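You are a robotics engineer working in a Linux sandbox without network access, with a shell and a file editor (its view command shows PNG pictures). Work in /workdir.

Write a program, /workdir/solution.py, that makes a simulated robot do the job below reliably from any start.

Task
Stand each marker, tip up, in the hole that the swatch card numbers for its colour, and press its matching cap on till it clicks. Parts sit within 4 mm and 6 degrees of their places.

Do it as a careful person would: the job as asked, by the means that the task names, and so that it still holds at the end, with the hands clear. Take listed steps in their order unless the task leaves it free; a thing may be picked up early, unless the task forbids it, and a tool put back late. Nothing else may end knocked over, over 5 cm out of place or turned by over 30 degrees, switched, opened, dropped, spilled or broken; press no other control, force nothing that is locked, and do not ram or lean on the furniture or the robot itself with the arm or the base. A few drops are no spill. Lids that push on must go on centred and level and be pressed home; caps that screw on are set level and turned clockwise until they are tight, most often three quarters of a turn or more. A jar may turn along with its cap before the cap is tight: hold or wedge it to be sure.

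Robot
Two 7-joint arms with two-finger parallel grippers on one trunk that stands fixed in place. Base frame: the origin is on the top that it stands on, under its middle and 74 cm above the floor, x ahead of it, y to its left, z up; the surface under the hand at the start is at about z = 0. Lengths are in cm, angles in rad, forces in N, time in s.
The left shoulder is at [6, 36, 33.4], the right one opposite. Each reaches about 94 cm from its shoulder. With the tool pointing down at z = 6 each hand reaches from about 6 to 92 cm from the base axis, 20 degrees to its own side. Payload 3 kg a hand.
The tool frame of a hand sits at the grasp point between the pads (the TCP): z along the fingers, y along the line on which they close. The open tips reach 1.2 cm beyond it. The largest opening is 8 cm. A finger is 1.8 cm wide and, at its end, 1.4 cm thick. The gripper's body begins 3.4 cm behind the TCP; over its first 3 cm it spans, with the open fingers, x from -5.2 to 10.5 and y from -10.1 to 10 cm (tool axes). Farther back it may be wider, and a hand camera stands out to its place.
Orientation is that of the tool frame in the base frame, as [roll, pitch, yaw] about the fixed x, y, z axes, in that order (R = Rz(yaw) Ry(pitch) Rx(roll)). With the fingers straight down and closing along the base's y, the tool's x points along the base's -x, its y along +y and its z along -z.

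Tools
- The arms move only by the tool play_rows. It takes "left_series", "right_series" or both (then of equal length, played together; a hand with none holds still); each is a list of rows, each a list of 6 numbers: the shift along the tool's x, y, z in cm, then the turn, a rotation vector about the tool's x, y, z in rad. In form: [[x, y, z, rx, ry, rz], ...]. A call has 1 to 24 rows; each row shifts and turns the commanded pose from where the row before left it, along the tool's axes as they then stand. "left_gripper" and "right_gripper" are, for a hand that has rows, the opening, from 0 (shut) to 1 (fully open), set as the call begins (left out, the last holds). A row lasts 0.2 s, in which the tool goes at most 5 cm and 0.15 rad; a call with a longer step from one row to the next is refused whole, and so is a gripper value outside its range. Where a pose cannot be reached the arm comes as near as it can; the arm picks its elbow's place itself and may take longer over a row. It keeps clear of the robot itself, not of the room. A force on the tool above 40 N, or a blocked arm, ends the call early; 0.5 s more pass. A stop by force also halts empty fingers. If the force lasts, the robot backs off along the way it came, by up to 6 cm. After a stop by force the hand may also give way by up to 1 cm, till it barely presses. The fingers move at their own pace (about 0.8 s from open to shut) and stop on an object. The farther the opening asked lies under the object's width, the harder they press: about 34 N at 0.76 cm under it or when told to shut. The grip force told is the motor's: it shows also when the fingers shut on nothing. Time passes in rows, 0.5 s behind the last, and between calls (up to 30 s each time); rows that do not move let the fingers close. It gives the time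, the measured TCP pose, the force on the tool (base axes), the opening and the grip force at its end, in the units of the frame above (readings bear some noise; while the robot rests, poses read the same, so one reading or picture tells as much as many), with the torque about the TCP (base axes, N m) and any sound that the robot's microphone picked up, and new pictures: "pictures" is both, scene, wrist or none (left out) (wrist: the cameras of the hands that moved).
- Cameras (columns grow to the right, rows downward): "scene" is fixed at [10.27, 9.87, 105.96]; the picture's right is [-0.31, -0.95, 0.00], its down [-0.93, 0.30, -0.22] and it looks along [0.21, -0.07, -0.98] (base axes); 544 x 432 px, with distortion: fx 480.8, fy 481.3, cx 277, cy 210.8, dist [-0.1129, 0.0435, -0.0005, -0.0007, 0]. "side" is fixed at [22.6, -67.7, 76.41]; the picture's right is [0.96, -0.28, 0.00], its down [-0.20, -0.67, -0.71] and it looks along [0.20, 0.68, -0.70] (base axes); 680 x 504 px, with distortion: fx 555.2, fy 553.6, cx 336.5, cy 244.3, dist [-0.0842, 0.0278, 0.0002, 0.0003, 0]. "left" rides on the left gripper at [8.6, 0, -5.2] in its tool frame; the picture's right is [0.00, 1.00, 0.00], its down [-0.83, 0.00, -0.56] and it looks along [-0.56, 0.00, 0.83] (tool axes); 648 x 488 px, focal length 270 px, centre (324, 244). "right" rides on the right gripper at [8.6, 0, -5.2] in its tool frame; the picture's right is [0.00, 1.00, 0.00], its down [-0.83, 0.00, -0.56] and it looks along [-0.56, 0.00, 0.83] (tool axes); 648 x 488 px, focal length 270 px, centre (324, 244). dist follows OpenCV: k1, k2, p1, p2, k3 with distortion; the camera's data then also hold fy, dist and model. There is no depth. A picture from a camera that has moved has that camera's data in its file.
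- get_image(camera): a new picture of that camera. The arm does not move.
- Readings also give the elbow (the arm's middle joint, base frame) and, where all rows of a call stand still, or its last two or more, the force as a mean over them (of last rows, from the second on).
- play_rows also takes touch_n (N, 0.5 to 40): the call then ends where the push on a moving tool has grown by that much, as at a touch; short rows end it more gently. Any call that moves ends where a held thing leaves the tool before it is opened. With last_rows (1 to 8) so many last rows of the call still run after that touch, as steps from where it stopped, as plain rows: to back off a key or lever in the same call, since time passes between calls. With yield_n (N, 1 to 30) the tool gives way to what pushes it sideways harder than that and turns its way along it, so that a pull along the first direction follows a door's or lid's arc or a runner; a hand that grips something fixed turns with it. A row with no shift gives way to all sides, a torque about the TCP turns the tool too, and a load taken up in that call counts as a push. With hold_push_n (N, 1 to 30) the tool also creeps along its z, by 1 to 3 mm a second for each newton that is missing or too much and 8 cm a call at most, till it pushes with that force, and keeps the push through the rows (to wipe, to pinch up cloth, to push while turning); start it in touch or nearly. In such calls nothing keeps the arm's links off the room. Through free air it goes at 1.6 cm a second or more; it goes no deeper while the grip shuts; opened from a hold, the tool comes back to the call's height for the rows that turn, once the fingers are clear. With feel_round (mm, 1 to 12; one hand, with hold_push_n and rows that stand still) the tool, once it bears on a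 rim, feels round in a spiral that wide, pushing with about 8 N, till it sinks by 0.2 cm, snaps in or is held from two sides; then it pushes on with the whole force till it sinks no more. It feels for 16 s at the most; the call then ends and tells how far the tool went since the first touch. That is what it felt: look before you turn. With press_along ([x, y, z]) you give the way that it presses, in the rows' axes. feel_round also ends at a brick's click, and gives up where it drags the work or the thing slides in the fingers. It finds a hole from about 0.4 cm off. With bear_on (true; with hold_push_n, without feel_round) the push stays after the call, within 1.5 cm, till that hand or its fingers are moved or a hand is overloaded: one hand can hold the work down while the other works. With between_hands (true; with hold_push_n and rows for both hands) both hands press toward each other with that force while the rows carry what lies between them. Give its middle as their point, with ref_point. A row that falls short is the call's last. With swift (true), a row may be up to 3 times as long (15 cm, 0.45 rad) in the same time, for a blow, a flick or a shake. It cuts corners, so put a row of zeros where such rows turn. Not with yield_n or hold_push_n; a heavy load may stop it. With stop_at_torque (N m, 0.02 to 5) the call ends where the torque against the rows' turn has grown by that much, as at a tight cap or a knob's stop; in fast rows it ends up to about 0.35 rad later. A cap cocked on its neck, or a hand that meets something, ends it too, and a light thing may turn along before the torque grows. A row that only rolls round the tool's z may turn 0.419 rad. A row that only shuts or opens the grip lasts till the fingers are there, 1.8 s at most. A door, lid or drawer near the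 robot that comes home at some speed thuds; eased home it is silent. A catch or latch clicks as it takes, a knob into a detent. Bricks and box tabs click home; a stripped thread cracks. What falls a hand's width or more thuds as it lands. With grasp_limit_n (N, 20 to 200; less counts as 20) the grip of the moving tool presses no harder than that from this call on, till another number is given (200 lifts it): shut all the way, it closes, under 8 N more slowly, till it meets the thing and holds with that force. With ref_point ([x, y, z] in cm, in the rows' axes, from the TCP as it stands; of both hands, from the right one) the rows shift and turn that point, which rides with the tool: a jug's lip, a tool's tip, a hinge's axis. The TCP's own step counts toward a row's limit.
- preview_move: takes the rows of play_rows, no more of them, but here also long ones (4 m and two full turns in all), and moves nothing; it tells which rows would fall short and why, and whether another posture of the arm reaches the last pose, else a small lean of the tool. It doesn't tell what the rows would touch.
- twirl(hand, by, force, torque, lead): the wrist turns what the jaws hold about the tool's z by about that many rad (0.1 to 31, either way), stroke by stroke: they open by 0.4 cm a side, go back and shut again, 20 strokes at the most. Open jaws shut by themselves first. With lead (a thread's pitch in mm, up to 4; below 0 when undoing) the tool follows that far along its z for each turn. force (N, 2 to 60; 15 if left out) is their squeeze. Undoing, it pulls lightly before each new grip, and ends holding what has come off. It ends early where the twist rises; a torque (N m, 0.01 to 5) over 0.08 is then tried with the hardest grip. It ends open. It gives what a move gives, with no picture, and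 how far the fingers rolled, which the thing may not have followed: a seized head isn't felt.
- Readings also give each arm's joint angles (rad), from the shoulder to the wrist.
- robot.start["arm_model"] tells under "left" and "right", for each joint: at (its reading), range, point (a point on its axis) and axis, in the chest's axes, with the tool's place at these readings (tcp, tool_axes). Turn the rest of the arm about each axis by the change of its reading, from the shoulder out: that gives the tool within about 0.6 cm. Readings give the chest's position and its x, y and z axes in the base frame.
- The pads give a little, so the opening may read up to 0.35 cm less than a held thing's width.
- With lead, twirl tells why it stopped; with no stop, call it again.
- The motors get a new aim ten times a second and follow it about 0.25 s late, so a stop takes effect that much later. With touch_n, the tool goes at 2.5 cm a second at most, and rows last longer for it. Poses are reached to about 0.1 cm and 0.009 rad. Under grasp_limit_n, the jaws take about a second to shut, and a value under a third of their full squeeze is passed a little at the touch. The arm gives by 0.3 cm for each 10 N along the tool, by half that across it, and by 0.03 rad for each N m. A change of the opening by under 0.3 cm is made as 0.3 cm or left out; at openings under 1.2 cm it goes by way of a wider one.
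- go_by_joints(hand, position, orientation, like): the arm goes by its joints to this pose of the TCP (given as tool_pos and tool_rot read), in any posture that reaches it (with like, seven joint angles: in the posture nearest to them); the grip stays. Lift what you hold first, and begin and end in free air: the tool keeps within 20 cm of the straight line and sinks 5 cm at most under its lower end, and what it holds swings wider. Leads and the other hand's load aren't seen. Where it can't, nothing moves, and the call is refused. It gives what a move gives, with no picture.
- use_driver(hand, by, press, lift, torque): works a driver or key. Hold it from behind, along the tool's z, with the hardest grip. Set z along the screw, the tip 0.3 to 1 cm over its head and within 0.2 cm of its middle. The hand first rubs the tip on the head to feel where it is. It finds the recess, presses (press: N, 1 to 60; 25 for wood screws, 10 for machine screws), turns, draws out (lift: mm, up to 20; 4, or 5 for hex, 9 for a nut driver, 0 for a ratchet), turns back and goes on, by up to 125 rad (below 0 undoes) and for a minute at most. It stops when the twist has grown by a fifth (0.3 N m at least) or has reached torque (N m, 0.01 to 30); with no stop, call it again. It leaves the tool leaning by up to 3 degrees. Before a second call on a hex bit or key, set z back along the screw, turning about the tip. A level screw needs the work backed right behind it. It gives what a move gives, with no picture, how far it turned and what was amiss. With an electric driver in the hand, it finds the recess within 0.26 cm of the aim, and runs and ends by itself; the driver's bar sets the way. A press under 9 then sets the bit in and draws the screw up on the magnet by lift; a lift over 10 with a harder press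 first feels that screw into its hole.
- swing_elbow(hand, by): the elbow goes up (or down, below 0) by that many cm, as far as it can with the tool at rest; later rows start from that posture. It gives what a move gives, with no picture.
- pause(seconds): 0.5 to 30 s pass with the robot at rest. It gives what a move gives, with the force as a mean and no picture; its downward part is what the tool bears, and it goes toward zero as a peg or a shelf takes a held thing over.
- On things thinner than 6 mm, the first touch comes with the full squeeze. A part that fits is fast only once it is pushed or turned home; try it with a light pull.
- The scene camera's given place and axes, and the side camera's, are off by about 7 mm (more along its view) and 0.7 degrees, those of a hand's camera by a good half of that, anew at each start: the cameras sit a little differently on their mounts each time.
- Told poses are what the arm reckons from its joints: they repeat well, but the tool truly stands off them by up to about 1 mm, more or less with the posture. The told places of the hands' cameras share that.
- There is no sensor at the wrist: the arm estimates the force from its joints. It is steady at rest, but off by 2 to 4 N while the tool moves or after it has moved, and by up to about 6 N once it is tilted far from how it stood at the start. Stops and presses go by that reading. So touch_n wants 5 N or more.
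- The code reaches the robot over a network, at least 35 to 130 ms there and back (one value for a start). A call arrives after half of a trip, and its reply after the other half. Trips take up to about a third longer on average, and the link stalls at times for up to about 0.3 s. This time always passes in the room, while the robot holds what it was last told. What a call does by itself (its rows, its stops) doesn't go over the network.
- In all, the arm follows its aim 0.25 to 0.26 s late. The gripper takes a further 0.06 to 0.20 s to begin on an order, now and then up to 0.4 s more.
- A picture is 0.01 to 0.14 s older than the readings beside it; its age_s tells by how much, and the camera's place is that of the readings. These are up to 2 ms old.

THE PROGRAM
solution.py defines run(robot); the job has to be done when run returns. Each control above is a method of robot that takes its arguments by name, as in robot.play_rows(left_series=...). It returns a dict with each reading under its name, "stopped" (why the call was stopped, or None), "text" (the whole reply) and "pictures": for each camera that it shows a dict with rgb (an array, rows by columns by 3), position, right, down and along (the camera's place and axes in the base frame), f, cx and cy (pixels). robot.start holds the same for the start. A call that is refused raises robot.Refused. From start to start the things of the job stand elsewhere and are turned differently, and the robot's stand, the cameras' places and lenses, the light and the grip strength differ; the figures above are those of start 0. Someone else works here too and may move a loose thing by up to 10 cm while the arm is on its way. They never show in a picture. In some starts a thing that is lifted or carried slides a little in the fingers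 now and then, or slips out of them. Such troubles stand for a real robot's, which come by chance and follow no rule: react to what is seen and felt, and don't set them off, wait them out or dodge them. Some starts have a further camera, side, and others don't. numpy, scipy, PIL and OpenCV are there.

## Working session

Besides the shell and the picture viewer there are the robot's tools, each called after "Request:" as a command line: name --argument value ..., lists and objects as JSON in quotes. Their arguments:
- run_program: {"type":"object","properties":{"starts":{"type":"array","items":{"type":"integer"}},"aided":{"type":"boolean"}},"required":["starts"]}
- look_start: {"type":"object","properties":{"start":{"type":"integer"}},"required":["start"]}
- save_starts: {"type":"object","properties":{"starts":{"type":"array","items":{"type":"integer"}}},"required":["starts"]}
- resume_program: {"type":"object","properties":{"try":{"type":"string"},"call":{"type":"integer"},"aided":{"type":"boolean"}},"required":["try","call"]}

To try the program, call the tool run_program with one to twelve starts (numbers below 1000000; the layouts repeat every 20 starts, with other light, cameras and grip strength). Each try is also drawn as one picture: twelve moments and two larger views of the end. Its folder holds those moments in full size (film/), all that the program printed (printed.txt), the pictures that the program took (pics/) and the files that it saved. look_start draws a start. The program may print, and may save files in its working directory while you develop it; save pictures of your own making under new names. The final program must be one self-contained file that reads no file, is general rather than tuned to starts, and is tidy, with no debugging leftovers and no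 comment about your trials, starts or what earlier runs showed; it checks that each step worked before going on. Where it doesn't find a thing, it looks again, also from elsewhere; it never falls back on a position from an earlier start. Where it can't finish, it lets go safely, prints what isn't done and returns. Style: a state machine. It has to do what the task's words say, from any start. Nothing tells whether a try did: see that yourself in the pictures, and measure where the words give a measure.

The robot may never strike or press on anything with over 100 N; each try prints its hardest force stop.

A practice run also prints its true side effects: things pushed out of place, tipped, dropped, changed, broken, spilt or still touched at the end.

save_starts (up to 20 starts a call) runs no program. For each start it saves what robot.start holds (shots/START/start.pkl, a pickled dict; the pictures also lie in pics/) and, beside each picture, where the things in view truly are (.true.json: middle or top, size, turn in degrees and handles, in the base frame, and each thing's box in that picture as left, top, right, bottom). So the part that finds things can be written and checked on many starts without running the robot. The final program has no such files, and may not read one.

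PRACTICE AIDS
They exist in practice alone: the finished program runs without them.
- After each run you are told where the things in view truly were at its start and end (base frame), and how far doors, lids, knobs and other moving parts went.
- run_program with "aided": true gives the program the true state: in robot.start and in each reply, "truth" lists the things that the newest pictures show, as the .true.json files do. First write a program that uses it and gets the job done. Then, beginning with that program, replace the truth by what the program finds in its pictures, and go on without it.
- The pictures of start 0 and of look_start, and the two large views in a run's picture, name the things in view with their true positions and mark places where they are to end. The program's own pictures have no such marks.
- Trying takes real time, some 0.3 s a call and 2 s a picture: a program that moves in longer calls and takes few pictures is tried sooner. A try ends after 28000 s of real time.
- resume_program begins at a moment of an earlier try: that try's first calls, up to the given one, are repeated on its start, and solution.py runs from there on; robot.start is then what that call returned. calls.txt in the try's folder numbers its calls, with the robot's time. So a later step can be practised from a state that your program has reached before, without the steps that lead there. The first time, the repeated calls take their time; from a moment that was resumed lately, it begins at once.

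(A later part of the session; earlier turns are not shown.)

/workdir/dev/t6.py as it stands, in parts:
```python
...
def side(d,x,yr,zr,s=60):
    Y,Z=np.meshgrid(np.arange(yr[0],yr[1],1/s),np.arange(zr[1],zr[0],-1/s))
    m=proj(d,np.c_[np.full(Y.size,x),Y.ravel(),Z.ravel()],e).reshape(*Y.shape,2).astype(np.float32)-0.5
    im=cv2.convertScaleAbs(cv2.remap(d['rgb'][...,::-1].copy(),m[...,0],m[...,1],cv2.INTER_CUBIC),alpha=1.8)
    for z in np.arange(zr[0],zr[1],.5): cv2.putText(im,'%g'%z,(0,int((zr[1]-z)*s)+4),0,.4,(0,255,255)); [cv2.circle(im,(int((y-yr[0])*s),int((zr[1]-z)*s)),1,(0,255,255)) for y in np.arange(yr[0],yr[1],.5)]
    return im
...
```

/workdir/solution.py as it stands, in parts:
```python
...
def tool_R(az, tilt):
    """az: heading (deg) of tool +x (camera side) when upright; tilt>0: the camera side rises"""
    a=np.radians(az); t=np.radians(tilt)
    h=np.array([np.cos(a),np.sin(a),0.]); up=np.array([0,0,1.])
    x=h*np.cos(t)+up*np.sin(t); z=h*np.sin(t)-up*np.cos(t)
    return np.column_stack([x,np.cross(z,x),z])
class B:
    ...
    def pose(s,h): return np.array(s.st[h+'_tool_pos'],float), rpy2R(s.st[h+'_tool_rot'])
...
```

View /workdir/dev/m1.png

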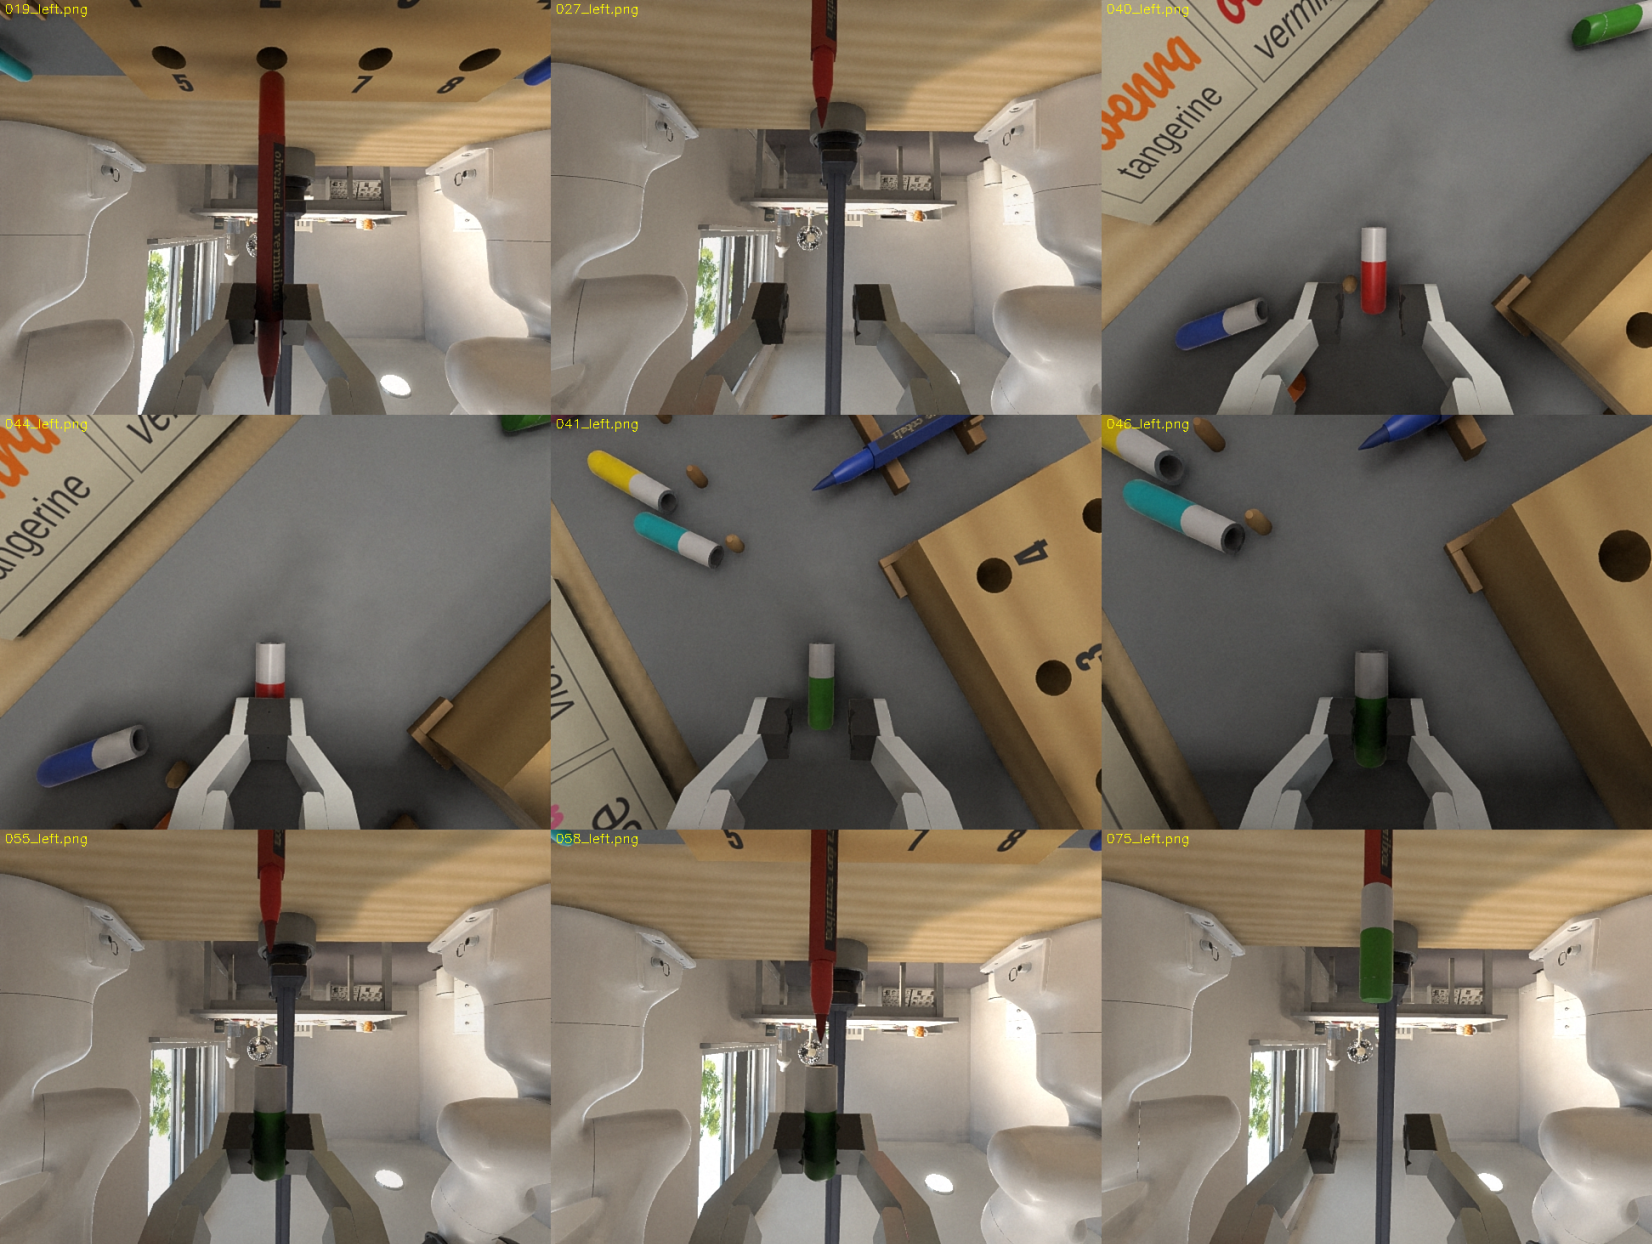

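```bash
cd /workdir; python3 - <<'E'
import json,pickle,numpy as np
t=json.load(open('shots/3/pics/000_scene.true.json'))
print(type(t), t if len(str(t))<3500 else str(t)[:3500])
for i in range(20):
    s=pickle.load(open(f'shots/{i}/start.pkl','rb'))
    print(i,s['left_tool_pos'],s['left_tool_rot'],s['right_tool_pos'],s['right_tool_rot'],s['chest position'],list(s['pictures']))
print(s['arm_model'])
E
```

```text
<class 'dict'> {'time_s': 0.0, 'things': [{'name': 'broad marker', 'centre': [31.6, 24.5, 2.5], 'size': [1.4, 1.2, 14.3], 'yaw': 90.0, 'tilt': 90, 'foot_top_z': [1.9, 3.1], 'box': [222, 199, 234, 236]}, {'name': 'broad marker', 'centre': [31.7, -11.0, 2.5], 'size': [1.4, 1.2, 14.3], 'yaw': 90.0, 'tilt': 90, 'foot_top_z': [1.9, 3.1], 'box': [331, 214, 337, 253]}, {'name': 'broad marker', 'centre': [31.7, -20.0, 2.5], 'size': [1.4, 1.2, 14.3], 'yaw': 90.0, 'tilt': 90, 'foot_top_z': [1.9, 3.1], 'box': [358, 217, 363, 257]}, {'name': 'broad marker', 'centre': [31.6, 33.5, 2.5], 'size': [1.4, 1.2, 14.3], 'yaw': 90.0, 'tilt': 90, 'foot_top_z': [1.9, 3.1], 'box': [195, 195, 209, 232]}, {'name': 'broad marker', 'centre': [31.7, -15.5, 2.5], 'size': [1.4, 1.2, 14.3], 'yaw': 90.0, 'tilt': 90, 'foot_top_z': [1.9, 3.1], 'box': [344, 216, 350, 256]}, {'name': 'broad marker', 'centre': [31.6, 20.0, 2.5], 'size': [1.4, 1.2, 14.3], 'yaw': 90.0, 'tilt': 90, 'foot_top_z': [1.9, 3.1], 'box': [235, 201, 246, 238]}, {'name': 'broad marker', 'centre': [31.7, -24.5, 2.5], 'size': [1.4, 1.2, 14.3], 'yaw': 90.0, 'tilt': 90, 'foot_top_z': [1.9, 3.1], 'box': [372, 220, 376, 260]}, {'name': 'broad marker', 'centre': [31.6, 29.0, 2.5], 'size': [1.4, 1.2, 14.3], 'yaw': 90.0, 'tilt': 90, 'foot_top_z': [1.9, 3.1], 'box': [208, 197, 222, 235]}, {'name': 'marker cap', 'centre': [46.4, 2.2, 1.8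], 'size': [1.4, 1.4, 4.6], 'yaw': 30.0, 'tilt': 90, 'foot_top_z': [1.0, 2.6], 'box': [293, 187, 306, 194]}, {'name': 'marker cap', 'centre': [41.8, 31.3, 1.8], 'size': [1.4, 1.4, 4.6], 'yaw': 11.0, 'tilt': 90, 'foot_top_z': [0.9, 2.6], 'box': [211, 188, 224, 192]}, {'name': 'marker cap', 'centre': [49.5, 37.9, 1.8], 'size': [1.4, 1.4, 4.6], 'yaw': 156.0, 'tilt': 90, 'foot_top_z': [0.9, 2.6], 'box': [201, 166, 212, 175]}, {'name': 'marker cap', 'centre': [51.4, -20.1, 1.8], 'size': [1.4, 1.4, 4.6], 'yaw': 160.0, 'tilt': 90, 'foot_top_z': [0.9, 2.6], 'box': [356, 184, 369, 192]}, {'name': 'marker cap', 'centre': [39.2, 5.9, 1.8], 'size': [1.4, 1.4, 4.6], 'yaw': 25.0, 'tilt': 90, 'foot_top_z': [0.9, 2.6], 'box': [280, 203, 294, 208]}, {'name': 'marker cap', 'centre': [35.5, 41.8, 0.7], 'size': [1.4, 1.4, 4.6], 'yaw': -105.0, 'tilt': 90, 'foot_top_z': [-0.2, 1.6], 'box': [181, 196, 190, 208]}, {'name': 'marker cap', 'centre': [46.9, 5.2, 1.8], 'size': [1.4, 1.4, 4.6], 'yaw': -89.0, 'tilt': 90, 'foot_top_z': [0.9, 2.6], 'box': [289, 182, 295, 195]}, {'name': 'marker cap', 'centre': [47.4, -16.1, 1.8], 'size': [1.4, 1.4, 4.6], 'yaw': -37.0, 'tilt': 90, 'foot_top_z': [0.9, 2.6], 'box': [345, 190, 357, 201]}]}
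0 [60.03, 34.18, 33.75] [3.142, 0.002, -3.141] [58.77, -21.63, 34.22] [3.14, 0.002, 3.14] [0.02, 0.0, 33.41] ['scene', 'right', 'left', 'side']
1 [51.59, 43.05, 28.1] [-3.141, 0.0, -3.14] [55.07, -9.97, 33.52] [3.142, 0.0, -3.142] [0.01, -0.0, 33.41] ['scene', 'right', 'left', 'side']
2 [51.7, 41.66, 26.81] [-3.141, 0.002, 3.14] [53.57, -8.8, 36.34] [3.141, 0.0, 3.142] [0.0, 0.0, 33.39] ['scene', 'right', 'left', 'side']
3 [54.01, 39.95, 29.1] [3.14, 0.001, 3.138] [51.5, -8.45, 35.73] [3.142, 0.002, 3.141] [-0.01, 0.01, 33.4] ['scene', 'right', 'left', 'side']
4 [55.22, 42.16, 28.07] [3.141, 0.0, -3.141] [63.11, -3.68, 30.9] [3.141, -0.002, 3.14] [-0.01, -0.01, 33.41] ['scene', 'right', 'left', 'side']
5 [48.19, 46.83, 31.97] [-3.142, 0.002, 3.141] [60.95, 2.26, 32.51] [3.141, -0.002, 3.141] [-0.0, 0.01, 33.39] ['scene', 'right', 'left', 'side']
6 [47.32, 43.77, 28.71] [-3.141, 0.0, -3.142] [54.98, -10.55, 28.67] [3.141, 0.0, -3.141] [0.03, -0.0, 33.39] ['scene', 'right', 'left', 'side']
7 [56.53, 27.61, 31.64] [3.141, 0.0, 3.141] [49.68, -25.08, 32.93] [-3.141, 0.0, -3.141] [0.0, -0.01, 33.41] ['scene', 'right', 'left', 'side']
8 [49.96, 40.25, 27.19] [3.141, -0.002, -3.14] [61.36, -0.51, 28.75] [3.142, 0.0, -3.141] [0.02, 0.01, 33.4] ['scene', 'right', 'left', 'side']
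9 [49.91, 30.79, 31.91] [-3.141, 0.0, -3.142] [55.01, -10.32, 30.14] [-3.142, 0.0, -3.141] [0.01, 0.01, 33.4] ['scene', 'right', 'left', 'side']
10 [52.58, 13.26, 35.9] [-3.142, 0.0, -3.14] [60.06, -31.17, 28.06] [3.142, -0.002, -3.14] [0.02, 0.02, 33.41] ['scene', 'right', 'left', 'side']
11 [53.72, 44.64, 33.07] [-3.14, 0.0, -3.14] [52.58, -4.84, 26.61] [3.142, 0.0, -3.141] [-0.02, 0.01, 33.4] ['scene', 'right', 'left', 'side']
12 [51.87, 42.7, 27.5] [-3.141, 0.0, -3.14] [66.45, -4.45, 26.36] [3.141, 0.0, 3.141] [-0.0, 0.0, 33.39] ['scene', 'right', 'left', 'side']
13 [48.85, 33.85, 30.87] [3.142, 0.0, -3.14] [52.44, -11.7, 35.81] [3.141, 0.0, -3.142] [-0.0, -0.0, 33.4] ['scene', 'right', 'left', 'side']
14 [48.21, 27.8, 29.75] [3.141, 0.0, 3.141] [59.56, -27.17, 33.45] [-3.14, -0.002, -3.138] [-0.02, 0.0, 33.39] ['scene', 'right', 'left', 'side']
15 [50.22, 44.64, 28.82] [-3.142, 0.0, -3.14] [55.55, -6.62, 26.47] [-3.14, -0.002, -3.142] [0.01, -0.01, 33.41] ['scene', 'right', 'left', 'side']
16 [50.93, 43.82, 28.92] [-3.141, 0.0, -3.142] [53.24, -0.1, 36.47] [-3.14, 0.0, 3.141] [0.02, 0.0, 33.4] ['scene', 'right', 'left', 'side']
17 [58.65, 35.51, 29.29] [-3.141, -0.002, 3.14] [59.66, -14.76, 32.72] [-3.142, 0.0, -3.142] [-0.01, -0.02, 33.41] ['scene', 'right', 'left', 'side']
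18 [52.26, 42.11, 31.81] [-3.14, -0.002, 3.142] [54.32, -13.74, 33.79] [-3.141, 0.0, 3.14] [0.0, -0.0, 33.4] ['scene', 'right', 'left', 'side']
19 [50.31, 27.49, 32.57] [3.141, 0.0, -3.142] [60.2, -27.2, 28.98] [3.141, 0.0, 3.14] [-0.01, -0.0, 33.38] ['scene', 'right', 'left', 'side']
{'left': {'at': [0.10542, -0.2817, 0.07994, 2.39424, 0.02688, 1.0287, 0.16895], 'range': [[-2.86234, 2.86234], [-1.72788, 1.72788], [-2.86234, 2.86234], [0.10472, 3.03687], [-2.86234, 2.86234], [-0.57596, 3.12414], [-3.64774, 2.07694]], 'point': [[6.0, 36.0, 0.0], [6.0, 36.0, 0.0], [-2.74, 36.93, 30.36], [5.05, 35.44, 32.64], [41.63, 28.98, 19.89], [41.63, 28.98, 19.89], [50.3, 27.5, 9.19]], 'axis': [[0.0, 0.0, -1.0], [0.1053, 0.9944, 0.0], [0.2765, -0.0293, -0.9606], [0.1813, 0.9832, 0.0222], [-0.8443, 0.144, 0.5161], [0.1677, 0.9858, -0.0008], [0.0003, 0.0007, 1.0]], 'slides': [False, False, False, False, False, False, False], 'tcp': [50.3, 27.49, -0.81], 'tool_axes': [[-1.0, -0.0005, 0.0003], [-0.0005, 1.0, -0.0007], [-0.0003, -0.0007, -1.0]]}, 'right': {'at': [0.0733, 0.04869, 0.08884, 2.12284, -0.00524, 0.97005, 0.16581], 'range': [[-2.86234, 2.86234], [-1.72788, 1.72788], [-2.86234, 2.86234], [0.10472, 3.03687], [-2.86234, 2.86234], [-0.57596, 3.12414], [-3.64774, 2.07694]], 'point': [[6.0, -36.0, 0.0], [6.0, -36.0, 0.0], [7.53, -35.89, 31.57], [15.66, -34.56, 31.17], [51.52, -28.63, 16.28], [51.52, -28.63, 16.28], [60.21, -27.18, 5.58]], 'axis': [[0.0, 0.0, 1.0], [-0.0732, 0.9973, 0.0], [0.0485, 0.0036, 0.9988], [-0.1613, 0.9869, 0.0043], [0.8139, 0.1355, -0.565], [-0.1642, 0.9864, 0.0001], [0.0003, 0.0001, -1.0]], 'slides': [False, False, False, False, False, False, False], 'tcp': [60.21, -27.18, -4.42], 'tool_axes': [[-1.0, 0.0009, -0.0003], [0.0009, 1.0, 0.0001], [0.0003, 0.0001,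 -1.0]]}}
```

```bash
cd /workdir; df -h . | tail -1; du -sh runs/*; cat runs/006_start0/calls.txt | head -8 | cut -c1-200; cat runs/006_start0/pics/008_left.json; ls runs/006_start0/pics | grep true | head -3
python3 - <<'E'
import json,numpy as np
names='teal blue green yellow orange red pink violet'.split()
for i in range(20):
    T=[]
    for c in ('scene','side'):
        t=json.load(open(f'shots/{i}/pics/000_{c}.true.json'))['things']
        if len(t)>len(T): T=t
    M=[t for t in T if t['name']=='broad marker']; C=[t for t in T if t['name']=='marker cap']
    print(i,len(M),len(C),set(t['name'] for t in T),set(tuple(t['size']) for t in T),np.mean([t['centre'] for t in M],0).round(1),sorted(set(t['yaw'] for t in M)))
E
```

```text
/dev/vda        252G  1.7G   80G   2% /
18M	runs/002_start0
35M	runs/003_start0
17M	runs/004_start0
21M	runs/005_start0
37M	runs/006_start0
24M	runs/007_start0
1 1.8 s play_rows
2 4.4 s play_rows
3 4.6 s get_image
4 5.4 s play_rows
5 8.4 s play_rows
6 10.0 s play_rows
7 10.1 s get_image
8 11.6 s play_rows
{"position": [31.92, 14.95, 12.73], "right": [0.0001, 1.0, 0.0013], "down": [0.9945, 0.0, -0.1046], "along": [-0.1046, 0.0012, -0.9945], "f": 269.5, "cx": 324.0, "cy": 244.0, "age_s": 0.053}0 8 8 {'marker cap', 'broad marker'} {(1.4, 1.2, 14.3), (1.4, 1.4, 4.6)} [31.6 -0.5  2.5] [90.0]
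1 8 8 {'marker cap', 'broad marker'} {(1.4, 1.2, 14.3), (1.4, 1.4, 4.6)} [26.6 -0.5  2.5] [90.0]
2 8 8 {'marker cap', 'broad marker'} {(1.4, 1.2, 14.3), (1.4, 1.4, 4.6)} [26.6 -0.5  2.5] [90.0]
3 8 8 {'marker cap', 'broad marker'} {(1.4, 1.2, 14.3), (1.4, 1.4, 4.6)} [31.6  4.5  2.5] [90.0]
4 8 8 {'marker cap', 'broad marker'} {(1.4, 1.2, 14.3), (1.4, 1.4, 4.6)} [26.6 -0.5  2.5] [90.0]
5 8 8 {'marker cap', 'broad marker'} {(1.4, 1.2, 14.3), (1.4, 1.4, 4.6)} [26.6  4.5  2.5] [90.0]
6 8 8 {'marker cap', 'broad marker'} {(1.4, 1.2, 14.3), (1.4, 1.4, 4.6)} [26.6 -0.5  2.5] [90.0]
7 8 8 {'marker cap', 'broad marker'} {(1.4, 1.2, 14.3), (1.4, 1.4, 4.6)} [ 31.6 -10.5   2.5] [90.0]
8 8 8 {'marker cap', 'broad marker'} {(1.4, 1.2, 14.3), (1.4, 1.4, 4.6)} [26.6 -0.5  2.5] [90.0]
9 8 8 {'marker cap', 'broad marker'} {(1.4, 1.2, 14.3), (1.4, 1.4, 4.6)} [26.6 -0.5  2.5] [90.0]
10 8 8 {'marker cap', 'broad marker'} {(1.4, 1.2, 14.3), (1.4, 1.4, 4.6)} [ 26.6 -10.5   2.5] [90.0]
11 8 8 {'marker cap', 'broad marker'} {(1.4, 1.2, 14.3), (1.4, 1.4, 4.6)} [31.6 -0.5  2.5] [90.0]
12 8 8 {'marker cap', 'broad marker'} {(1.4, 1.2, 14.3), (1.4, 1.4, 4.6)} [31.6  4.5  2.5] [90.0]
13 8 8 {'marker cap', 'broad marker'} {(1.4, 1.2, 14.3), (1.4, 1.4, 4.6)} [26.6 -5.5  2.5] [90.0]
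14 8 8 {'marker cap', 'broad marker'} {(1.4, 1.2, 14.3), (1.4, 1.4, 4.6)} [26.6 -0.5  2.5] [90.0]
15 8 8 {'marker cap', 'broad marker'} {(1.4, 1.2, 14.3), (1.4, 1.4, 4.6)} [26.6  4.5  2.5] [90.0]
16 8 8 {'marker cap', 'broad marker'} {(1.4, 1.2, 14.3), (1.4, 1.4, 4.6)} [26.6 -0.5  2.5] [90.0]
17 8 8 {'marker cap', 'broad marker'} {(1.4, 1.2, 14.3), (1.4, 1.4, 4.6)} [31.6 -5.5  2.5] [90.0]
18 8 8 {'marker cap', 'broad marker'} {(1.4, 1.2, 14.3), (1.4, 1.4, 4.6)} [26.6 -0.5  2.5] [90.0]
19 8 8 {'marker cap', 'broad marker'} {(1.4, 1.2, 14.3), (1.4, 1.4, 4.6)} [31.6 -5.5  2.5] [90.0]
```

```bash
mkdir -p /workdir/src && cd /workdir && cat > src/a_basics.py <<'E'
"""Stand eight markers in the holes that the swatch card gives their colours, and cap them.

Lengths are in cm, forces in N, and headings and tilts in degrees.
"""
from collections import namedtuple
from itertools import product

import cv2
import numpy as np
from scipy.optimize import least_squares, linear_sum_assignment
from scipy.spatial.transform import Rotation

UP = np.array([0.0, 0.0, 1.0])


# ---------------------------------------------------------------- geometry

def unit(v):
    return v / np.maximum(np.linalg.norm(v, axis=-1, keepdims=True), 1e-9)


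def direction(heading):
    """The level unit vector(s) with this heading."""
    a = np.radians(heading)
    return np.stack([np.cos(a), np.sin(a), np.zeros_like(a)], axis=-1)


def heading_of(v):
    return float(np.degrees(np.arctan2(v[1], v[0])))


def turn_about(axis, angle):
    x, y, z = axis
    cross = np.array([[0, -z, y], [z, 0, -x], [-y, x, 0]])
    return np.eye(3) + np.sin(angle) * cross + (1 - np.cos(angle)) * cross @ cross


def turn_between(a, b):
    """The rotation vector, in the axes of a, that turns frame a into frame b."""
    return Rotation.from_matrix(a.T @ b).as_rotvec()


def tool_frame(az, tilt):
    """Tool axes with the fingers closing level: the camera's side heads to az and is raised by tilt."""
    a, t = np.radians(az), np.radians(tilt)
    ca, sa, ct, st = np.cos(a), np.sin(a), np.cos(t), np.sin(t)
    return np.array([[ca * ct, sa, ca * st], [sa * ct, -ca, sa * st], [st, 0.0, -ct]])


class Pose(namedtuple("Pose", "pos az tilt")):
    """A pose of the TCP."""

    @property
    def rot(self):
        return tool_frame(self.az, self.tilt)

    def shifted(self, by):
        return self._replace(pos=self.pos + by)

    def raised(self, by):
        return self.shifted(by * UP)

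    def at_height(self, z):
        return self.raised(z - self.pos[2])

    def towards(self, other, share):
        return Pose(*(a + (b - a) * share for a, b in zip(self, other)))

    def line_to(self, other, step, turn):
        """Poses on the way to other, at most step cm and turn rad apart."""
        angle = np.radians(np.hypot(other.az - self.az, other.tilt - self.tilt))
        n = int(np.ceil(max(np.linalg.norm(other.pos - self.pos) / step, angle / turn, 1)))
        return [self.towards(other, (i + 1) / n) for i in range(n)]

E
cat > src/b_arm.py <<'E'

# ---------------------------------------------------------------- arms

LENS = np.array([8.6, 0.0, -5.2])          # the hand camera's place in the tool frame
LENS_AIM = np.array([-0.56, 0.0, 0.83])    # and the way it looks
FULL_OPENING = 8.0
ROWS_PER_CALL = 24


def camera_pose(eye, az, tilt):
    """The tool pose that puts the hand camera at eye."""
    return Pose(np.asarray(eye, float) - tool_frame(az, tilt) @ LENS, az, tilt)


def viewing_pose(target, az, tilt, distance, ahead=0.0):
    """The tool pose that shows target from this distance, ahead degrees clear of the picture's middle."""
    return camera_pose(target - distance * tool_frame(az, tilt + ahead) @ LENS_AIM, az, tilt)


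class Arm:
    """One arm: its kinematics, its last readings and the pose it was last told."""

    def __init__(self, robot, name):
        self.robot, self.name = robot, name
        self.side = 1 if name == "left" else -1
        model = robot.start["arm_model"][name]
        chest = np.array(robot.start["chest position"])
        self.joint_zero = np.array(model["at"])
        self.joint_range = np.array(model["range"])
        self.joint_points = np.array(model["point"]) + chest
        self.joint_axes = unit(np.array(model["axis"]))
        self.zero_pos = np.array(model["tcp"]) + chest
        self.zero_rot = Rotation.from_matrix(np.array(model["tool_axes"]).T).as_matrix()
        self.mount = np.zeros(7)           # correction of the camera: shift, turn, focal length
        self.gains = np.ones(3)            # its white balance
        self.clicked = False
        self.read(robot.start)
        self.opening = self.width
        self.aim_pos, self.aim_rot = self.pos, self.rot
        self.pose = Pose(self.pos, 180.0, 0.0)
        self.adopt_reading()

    def read(self, reply):
        self.pos = np.array(reply[self.name + "_tool_pos"], float)
        self.rot = Rotation.from_euler("xyz", reply[self.name + "_tool_rot"]).as_matrix()
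        self.joints = np.array(reply[self.name + "_joint angles"], float)
        self.force = np.array(reply[self.name + "_contact_force"], float)
        self.width = reply[self.name + "_width"]
        self.stopped = reply.get("stopped")
        heard = str(reply.get("heard") or "")
        self.clicked = self.clicked or "snap" in heard or "click" in heard

    def adopt_reading(self):
        """Take the measured pose for the commanded one."""
        self.aim_pos, self.aim_rot = self.pos, self.rot
        az = heading_of(self.rot[:, 1]) + 90
        az += 360 * round((self.pose.az - az) / 360)
        self.pose = Pose(self.pos, az, np.degrees(np.arctan2(self.rot[2, 0], -self.rot[2, 2])))

    def wound(self, az):
        """This heading as the wrist reaches it, or None where it does not."""
        middle = 180 - 80 * self.side
        az = (az - middle + 180) % 360 - 180
        return middle + az if abs(az) <= 160 else None

    def mirrored(self, az):
        """For a heading of the left hand, the one that mirrors it on this side."""
        return 180 + self.side * (az - 180)

    def forward(self, joints):
        """TCP position and axes, and each joint's point and axis."""
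        rot, shift, points, axes = np.eye(3), np.zeros(3), [], []
        for point, axis, angle in zip(self.joint_points, self.joint_axes, joints - self.joint_zero):
            points.append(rot @ point + shift)
            axes.append(rot @ axis)
            turn = turn_about(axis, angle)
            shift = shift + rot @ (point - turn @ point)
            rot = rot @ turn
        return rot @ self.zero_pos + shift, rot @ self.zero_rot, np.array(points), np.array(axes)

    def solve(self, joints, pose):
        """The least change of the joints that reaches a nearby pose, or None near their limits."""
        want = pose.rot
        for _ in range(6):
            pos, rot, points, axes = self.forward(joints)
            error = np.r_[(pose.pos - pos) / 100, 0.5 * np.cross(rot.T, want.T).sum(axis=0)]
            if np.abs(error).max() < 2e-3:
                room = np.minimum(joints - self.joint_range[:, 0], self.joint_range[:, 1] - joints)
                return joints if room.min() > 0.1 and joints[3] > 0.8 else None
            jacobian = np.vstack([np.cross(axes, pos - points).T / 100, axes.T])
            change = jacobian.T @ np.linalg.solve(jacobian @ jacobian.T + 1e-5 * np.eye(6), error)
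            if np.abs(change).max() > 0.6:
                return None
            joints = joints + change
        return None

    def play(self, poses, opening=None, **options):
        """Play one row for each pose. True if they all ran."""
        if opening is not None:
            self.opening = opening
            options[self.name + "_gripper"] = float(opening / FULL_OPENING)
        for first in range(0, len(poses), ROWS_PER_CALL):
            rows = []
            for self.pose in poses[first:first + ROWS_PER_CALL]:
                rot = self.pose.rot
                shift = self.aim_rot.T @ (self.pose.pos - self.aim_pos)
                rows.append([*shift.tolist(), *turn_between(self.aim_rot, rot).tolist()])
                self.aim_pos, self.aim_rot = self.pose.pos, rot
            self.read(self.robot.play_rows(**{self.name + "_series": rows}, **options))
            lag, twist = self.pos - self.aim_pos, turn_between(self.aim_rot, self.rot)
            if self.stopped or np.linalg.norm(lag) > 1.5 or np.linalg.norm(twist) > 0.08:
                self.adopt_reading()
                return False
            if np.linalg.norm(self.force) < 6:
                # The commanded pose is never told: in free air the readings keep its reckoning true.
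                self.aim_pos = self.aim_pos + 0.3 * lag
                self.aim_rot = self.aim_rot @ Rotation.from_rotvec(0.3 * twist).as_matrix()
        return True

    def move(self, *corners, step=4.0, turn=0.125, **options):
        """Go through these poses in straight lines, resting for a row at each corner."""
        poses, at = [], self.pose
        for corner in corners:
            poses += at.line_to(corner, step, turn) + [corner]
            at = corner
        return self.play(poses, **options)

    def feel(self, pose, force=6.0, step=0.5):
        """Go slowly to pose. True if something was touched on the way."""
        return not self.play(self.pose.line_to(pose, step, 0.05), touch_n=force)

    def set_fingers(self, opening):
        self.play([self.pose] * 5, opening=opening)

    def picture(self):
        return self.robot.get_image(camera=self.name)["pictures"][self.name]

E
cat > dev/rec.py <<'E'

# ---- practice only: records every call
import pickle as _pickle, time as _time, traceback as _tb
class _Recorder:
    def __init__(s, robot):
        s._r=robot; s.Refused=robot.Refused; s.start=robot.start; s.log=[('start',{},s._slim(robot.start))]; s.truth=robot.start.get('truth')
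    def _slim(s,rep):
        d=dict(rep); d['pictures']={c:{k:v for k,v in p.items() if k!='rgb'} for c,p in rep.get('pictures',{}).items()}
        return d
    def __getattr__(s,name):
        f=getattr(s._r,name)
        def call(**kw):
            try: rep=f(**kw)
            except s.Refused as e:
                s.log.append((name,kw,{'refused':str(e)})); print('REFUSED',name,e); raise
            s.log.append((name,kw,s._slim(rep)))
            if rep.get('truth') is not None: s.truth=rep['truth']
            return rep
        return call
_run=run
def run(robot):
    r=_Recorder(robot); t=_time.time(); c=_time.process_time()
    try: _run(r)
    except Exception: print(_tb.format_exc())
    finally:
        _pickle.dump(r.log,open('log.pkl','wb')); print('calls',len(r.log),'wall',round(_time.time()-t),'cpu',round(_time.process_time()-c))
E
cat > dev/s1.py <<'E'
def run(robot):
    L,R=Arm(robot,'left'),Arm(robot,'right')
    T=[t for t in robot.start['truth'] if t['name']=='broad marker']
    J=np.array([np.mean([t['centre'][0] for t in T])+0.67,(max(t['centre'][1] for t in T)+min(t['centre'][1] for t in T))/2,5.3]); print('J',J)
    def home(a): return Pose(np.array([38,a.side*42,32.]),a.mirrored(100),0.)
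    def go(a,p,z=None,**k):
        z=max(a.pose.pos[2],p.pos[2]) if z is None else z
        q=a.joints; at=a.pose; cs=[a.pose.at_height(z),p.at_height(z),p]
        for c in cs:
            for pp in at.line_to(c,4,0.125):
                q=a.solve(q,pp) if q is not None else None
            at=c
        ok=a.move(*cs,**k)
        print(a.name,ok,np.round(p.pos,1),p.az,p.tilt,'err',np.round(a.pos-p.pos,2),np.round(turn_between(p.rot,a.rot),3),'q',a.joints,'dq',None if q is None else np.abs(q-a.joints).max().round(3))
    for a in (L,R): go(a,home(a),z=38)
    for a in (L,R):
        s=a.side; q0=a.joints
        V=[camera_pose([44,0,42],180,30)] if s>0 else []
        V+=[camera_pose([J[0]+5,J[1]+s*8,36],180,-22),camera_pose([J[0]+7,J[1]+s*24,30],180,20),
            viewing_pose(J,180,38,19,5),viewing_pose(J,a.mirrored(90),34,20,8),viewing_pose(J,a.mirrored(90),-5,20,8),
            viewing_pose(J,a.mirrored(0),-10,17,5),viewing_pose(J,a.mirrored(0),-50,18,32)]
        for v in V: go(a,v); a.picture()
        go(a,home(a))
        try:
            rep=robot.go_by_joints(hand=a.name,position=[float(v) for v in a.pos],orientation=[float(v) for v in Rotation.from_matrix(a.rot).as_euler('xyz')],like=[float(v) for v in q0+np.array([0.3,0,0.3*-s,0,0,0,0])])
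            a.read(rep); a.adopt_reading(); print('by joints',q0,a.joints,a.pos,rep['t'],rep['stopped'])
        except robot.Refused as e: print(e)
E
cat src/a_basics.py src/b_arm.py dev/s1.py dev/rec.py > solution.py
python3 - <<'E'
import pickle,numpy as np
exec(open('/workdir/src/a_basics.py').read()+open('/workdir/src/b_arm.py').read())
class R: start=pickle.load(open('/workdir/shots/1/start.pkl','rb'))
import sys; sys.path.insert(0,'/workdir/dev'); from base import tool_R
print(np.abs(tool_R(33,21)-tool_frame(33,21)).max())
for J in (np.array([27.3,-0.5,5.3]),np.array([27.3,-10.5,5.3]),np.array([32.3,4.5,5.3])):
  for n in('left','right'):
    a=Arm(R,n); s=a.side; q=a.joints; at=a.pose
    home=Pose(np.array([38,a.side*42,32.]),a.mirrored(100),0.)
    V=[at.at_height(38),home.at_height(38),home,camera_pose([44,0,42],180,30),camera_pose([J[0]+5,J[1]+s*8,36],180,-22),camera_pose([J[0]+7,J[1]+s*24,30],180,20),
            viewing_pose(J,180,38,19,5),viewing_pose(J,a.mirrored(90),34,20,8),viewing_pose(J,a.mirrored(90),-5,20,8),
            viewing_pose(J,a.mirrored(0),-10,17,5),viewing_pose(J,a.mirrored(0),-50,18,32),home]
    for v in V:
        z=max(at.pos[2],v.pos[2]); bad=0
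        for c in [at.at_height(z),v.at_height(z),v]:
            for p in at.line_to(c,4,.125):
                q2=a.solve(q,p)
                if q2 is None: bad+=1
                else: q=q2
            at=c
        print(n,v.pos.round(1),v.az,v.tilt,q.round(2),bad)
E
```

```text
0.0
left [51.6 43.  38. ] 180.0912523289215 6.066427688655611e-21 [-0.16 -0.3   0.01  2.27  0.    1.17 -0.15] 0
left [38. 42. 38.] 100 0.0 [ 0.06 -0.76 -0.2   2.62 -0.15  1.28 -1.44] 0
left [38. 42. 32.] 100 0.0 [ 0.05 -0.73 -0.22  2.75 -0.17  1.11 -1.44] 0
left [48.8 -0.  33.2] 180 30 [0.19 0.34 0.47 1.64 0.16 1.62 0.64] 0
left [42.2  7.5 34.4] 180 -22 [ 0.19 -0.47  0.53  2.56 -0.02  0.69  0.72] 0
left [40.6 23.5 22.2] 180 20 [ 0.17 -0.19  0.13  2.55  0.14  1.12  0.21] 0
left [33.8 -0.5 14.7] 180 38 [0.42 0.32 0.35 2.19 0.37 1.17 0.54] 0
left [27.3 -7.5 16. ] 90 34 [ 0.69  0.43  0.54  1.99 -0.4   1.39 -0.12] 0
left [27.3  0.8 18. ] 90 -5 [ 0.53 -0.18  0.52  2.72  0.27  0.51 -0.76] 0
left [28.6 -0.5 14.9] 0 -10 [ 0.64  0.03  0.34  2.57  0.22  0.66 -2.34] 0
left [32.  -0.5 19.6] 0 -50 [ 0.51  0.29  0.22  2.11  0.49  1.47 -2.63] 0
left [38. 42. 32.] 100 0.0 [-0.3  -0.71  0.11  2.75  0.08  1.1  -1.65] 0
right [ 55.1 -10.   38. ] 179.97666076989537 0.0 [ 0.39 -0.01  0.1   1.96  0.    1.2   0.49] 0
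right [ 38. -42.  38.] 260 0.0 [ 0.3  -0.81 -0.39  2.61 -0.29  1.32 -1.3 ] 0
right [ 38. -42.  32.] 260 0.0 [ 0.29 -0.78 -0.44  2.74 -0.33  1.15 -1.29] 0
right [48.8 -0.  33.2] 180 30 [0.46 0.31 0.15 1.63 0.25 1.64 0.58] 0
right [42.2 -8.5 34.4] 180 -22 [ 0.46 -0.44  0.24  2.58 -0.22  0.71  0.84] 0
right [ 40.6 -24.5  22.2] 180 20 [ 0.46 -0.2  -0.18  2.56  0.07  1.12  0.25] 0
right [33.8 -0.5 14.7] 180 38 [0.7  0.28 0.05 2.21 0.45 1.2  0.46] 0
right [27.3  6.5 16. ] 270 34 [ 0.95  0.36  0.25  2.04 -0.29  1.34 -0.21] 0
right [27.3 -1.8 18. ] 270 -5 [ 0.85 -0.18  0.17  2.75  0.16  0.5  -0.69] 0
right [28.6 -0.5 14.9] 360 -10 [ 1.    0.01 -0.02  2.59  0.23  0.66 -2.36] 0
right [32.  -0.5 19.6] 360 -50 [ 0.86  0.27 -0.15  2.12  0.55  1.51 -2.71] 0
right [ 38. -42.  32.] 260 0.0 [-0.02 -0.72 -0.15  2.75 -0.11  1.11 -1.49] 0
left [51.6 43.  38. ] 180.0912523289215 6.066427688655611e-21 [-0.16 -0.3   0.01  2.27  0.    1.17 -0.15] 0
left [38. 42. 38.] 100 0.0 [ 0.06 -0.76 -0.2   2.62 -0.15  1.28 -1.44] 0
left [38. 42. 32.] 100 0.0 [ 0.05 -0.73 -0.22  2.75 -0.17  1.11 -1.44] 0
left [48.8 -0.  33.2] 180 30 [0.19 0.34 0.47 1.64 0.16 1.62 0.64] 0
left [42.2 -2.5 34.4] 180 -22 [ 0.26 -0.21  0.6   2.32 -0.25  0.76  1.03] 0
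left [40.6 13.5 22.2] 180 20 [ 0.26 -0.08  0.25  2.43  0.21  1.11  0.38] 0
left [ 33.8 -10.5  14.7] 180 38 [0.5  0.51 0.42 1.93 0.33 1.2  0.71] 0
left [ 27.3 -17.5  16. ] 90 34 [ 0.83  0.71  0.54  1.56 -0.46  1.59 -0.07] 0
left [27.3 -9.2 18. ] 90 -5 [ 0.37  0.1   0.74  2.45 -0.05  0.54 -0.42] 0
left [ 28.6 -10.5  14.9] 0 -10 [ 0.22  0.35  0.85  2.28 -0.17  0.72 -1.95] 0
left [ 32.  -10.5  19.6] 0 -50 [ 0.05  0.68  0.91  1.87  0.18  1.36 -2.24] 0
left [38. 42. 32.] 100 0.0 [-0.95 -0.91  0.69  2.72  0.56  1.26 -2.07] 0
right [ 55.1 -10.   38. ] 179.97666076989537 0.0 [ 0.39 -0.01  0.1   1.96  0.    1.2   0.49] 0
right [ 38. -42.  38.] 260 0.0 [ 0.3  -0.81 -0.39  2.61 -0.29  1.32 -1.3 ] 0
right [ 38. -42.  32.] 260 0.0 [ 0.29 -0.78 -0.44  2.74 -0.33  1.15 -1.29] 0
right [48.8 -0.  33.2] 180 30 [0.46 0.31 0.15 1.63 0.25 1.64 0.58] 0
right [ 42.2 -18.5  34.4] 180 -22 [ 0.37 -0.64  0.13  2.75 -0.15  0.69  0.59] 0
right [ 40.6 -34.5  22.2] 180 20 [ 0.32 -0.25 -0.29  2.6  -0.06  1.13  0.09] 0
right [ 33.8 -10.5  14.7] 180 38 [ 0.61  0.14 -0.03  2.42  0.38  1.19  0.33] 0
right [27.3 -3.5 16. ] 270 34 [ 0.88  0.13  0.23  2.38 -0.3   1.2  -0.27] 0
right [ 27.3 -11.8  18. ] 270 -5 [ 0.84 -0.37  0.05  2.91  0.    0.62 -0.69] 2
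right [ 28.6 -10.5  14.9] 360 -10 [ 0.84 -0.37  0.05  2.91  0.    0.62 -0.69] 15
right [ 32.  -10.5  19.6] 360 -50 [ 0.84 -0.37  0.05  2.91  0.    0.62 -0.69] 9
right [ 38. -42.  32.] 260 0.0 [ 0.84 -0.37  0.05  2.91  0.    0.62 -0.69] 21
left [51.6 43.  38. ] 180.0912523289215 6.066427688655611e-21 [-0.16 -0.3   0.01  2.27  0.    1.17 -0.15] 0
left [38. 42. 38.] 100 0.0 [ 0.06 -0.76 -0.2   2.62 -0.15  1.28 -1.44] 0
left [38. 42. 32.] 100 0.0 [ 0.05 -0.73 -0.22  2.75 -0.17  1.11 -1.44] 0
left [48.8 -0.  33.2] 180 30 [0.19 0.34 0.47 1.64 0.16 1.62 0.64] 0
left [47.2 12.5 34.4] 180 -22 [ 0.11 -0.41  0.44  2.55 -0.04  0.64  0.58] 0
left [45.6 28.5 22.2] 180 20 [ 0.06 -0.08  0.1   2.43  0.07  1.14  0.12] 0
left [38.8  4.5 14.7] 180 38 [0.31 0.33 0.33 2.16 0.29 1.23 0.47] 0
left [32.3 -2.5 16. ] 90 34 [ 0.57  0.36  0.53  2.09 -0.44  1.33 -0.21] 0
left [32.3  5.8 18. ] 90 -5 [ 0.43 -0.2   0.44  2.75  0.29  0.52 -0.95] 0
left [33.6  4.5 14.9] 0 -10 [ 0.56  0.01  0.26  2.58  0.2   0.68 -2.49] 0
left [37.   4.5 19.6] 0 -50 [ 0.44  0.31  0.16  2.06  0.41  1.53 -2.71] 0
left [38. 42. 32.] 100 0.0 [-0.29 -0.71  0.1   2.75  0.07  1.1  -1.64] 0
right [ 55.1 -10.   38. ] 179.97666076989537 0.0 [ 0.39 -0.01  0.1   1.96  0.    1.2   0.49] 0
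right [ 38. -42.  38.] 260 0.0 [ 0.3  -0.81 -0.39  2.61 -0.29  1.32 -1.3 ] 0
right [ 38. -42.  32.] 260 0.0 [ 0.29 -0.78 -0.44  2.74 -0.33  1.15 -1.29] 0
right [48.8 -0.  33.2] 180 30 [0.46 0.31 0.15 1.63 0.25 1.64 0.58] 0
right [47.2 -3.5 34.4] 180 -22 [ 0.5  -0.21  0.21  2.36 -0.32  0.71  0.93] 0
right [ 45.6 -19.5  22.2] 180 20 [ 0.45 -0.02 -0.1   2.35  0.13  1.14  0.28] 0
right [38.8  4.5 14.7] 180 38 [0.65 0.45 0.1  1.94 0.41 1.29 0.53] 0
right [32.3 11.5 16. ] 270 34 [ 0.91  0.54  0.28  1.76 -0.35  1.45 -0.23] 0
right [32.3  3.2 18. ] 270 -5 [ 0.66  0.    0.32  2.53  0.09  0.53 -0.68] 0
right [33.6  4.5 14.9] 360 -10 [ 0.6   0.18  0.34  2.36  0.12  0.72 -2.3 ] 0
right [37.   4.5 19.6] 360 -50 [ 0.44  0.47  0.31  1.86  0.42  1.53 -2.55] 0
right [ 38. -42.  32.] 260 0.0 [-0.34 -0.72  0.15  2.75  0.11  1.11 -1.68] 0
```

```bash
cd /workdir && python3 - <<'E'
s=open('dev/s1.py').read()
s=s.replace("viewing_pose(J,a.mirrored(90),-5,20,8),\n            viewing_pose(J,a.mirrored(0),-10,17,5),","viewing_pose(J,a.mirrored(30),-15,19,8),\n            ")
open('dev/s1.py','w').write(s)
E
cat dev/s1.py | sed -n 15,24p; cat src/a_basics.py src/b_arm.py dev/s1.py dev/rec.py > solution.py
```

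```text
    for a in (L,R): go(a,home(a),z=38)
    for a in (L,R):
        s=a.side; q0=a.joints
        V=[camera_pose([44,0,42],180,30)] if s>0 else []
        V+=[camera_pose([J[0]+5,J[1]+s*8,36],180,-22),camera_pose([J[0]+7,J[1]+s*24,30],180,20),
            viewing_pose(J,180,38,19,5),viewing_pose(J,a.mirrored(90),34,20,8),viewing_pose(J,a.mirrored(30),-15,19,8),
            viewing_pose(J,a.mirrored(0),-50,18,32)]
        for v in V: go(a,v); a.picture()
        go(a,home(a))
        try:
```

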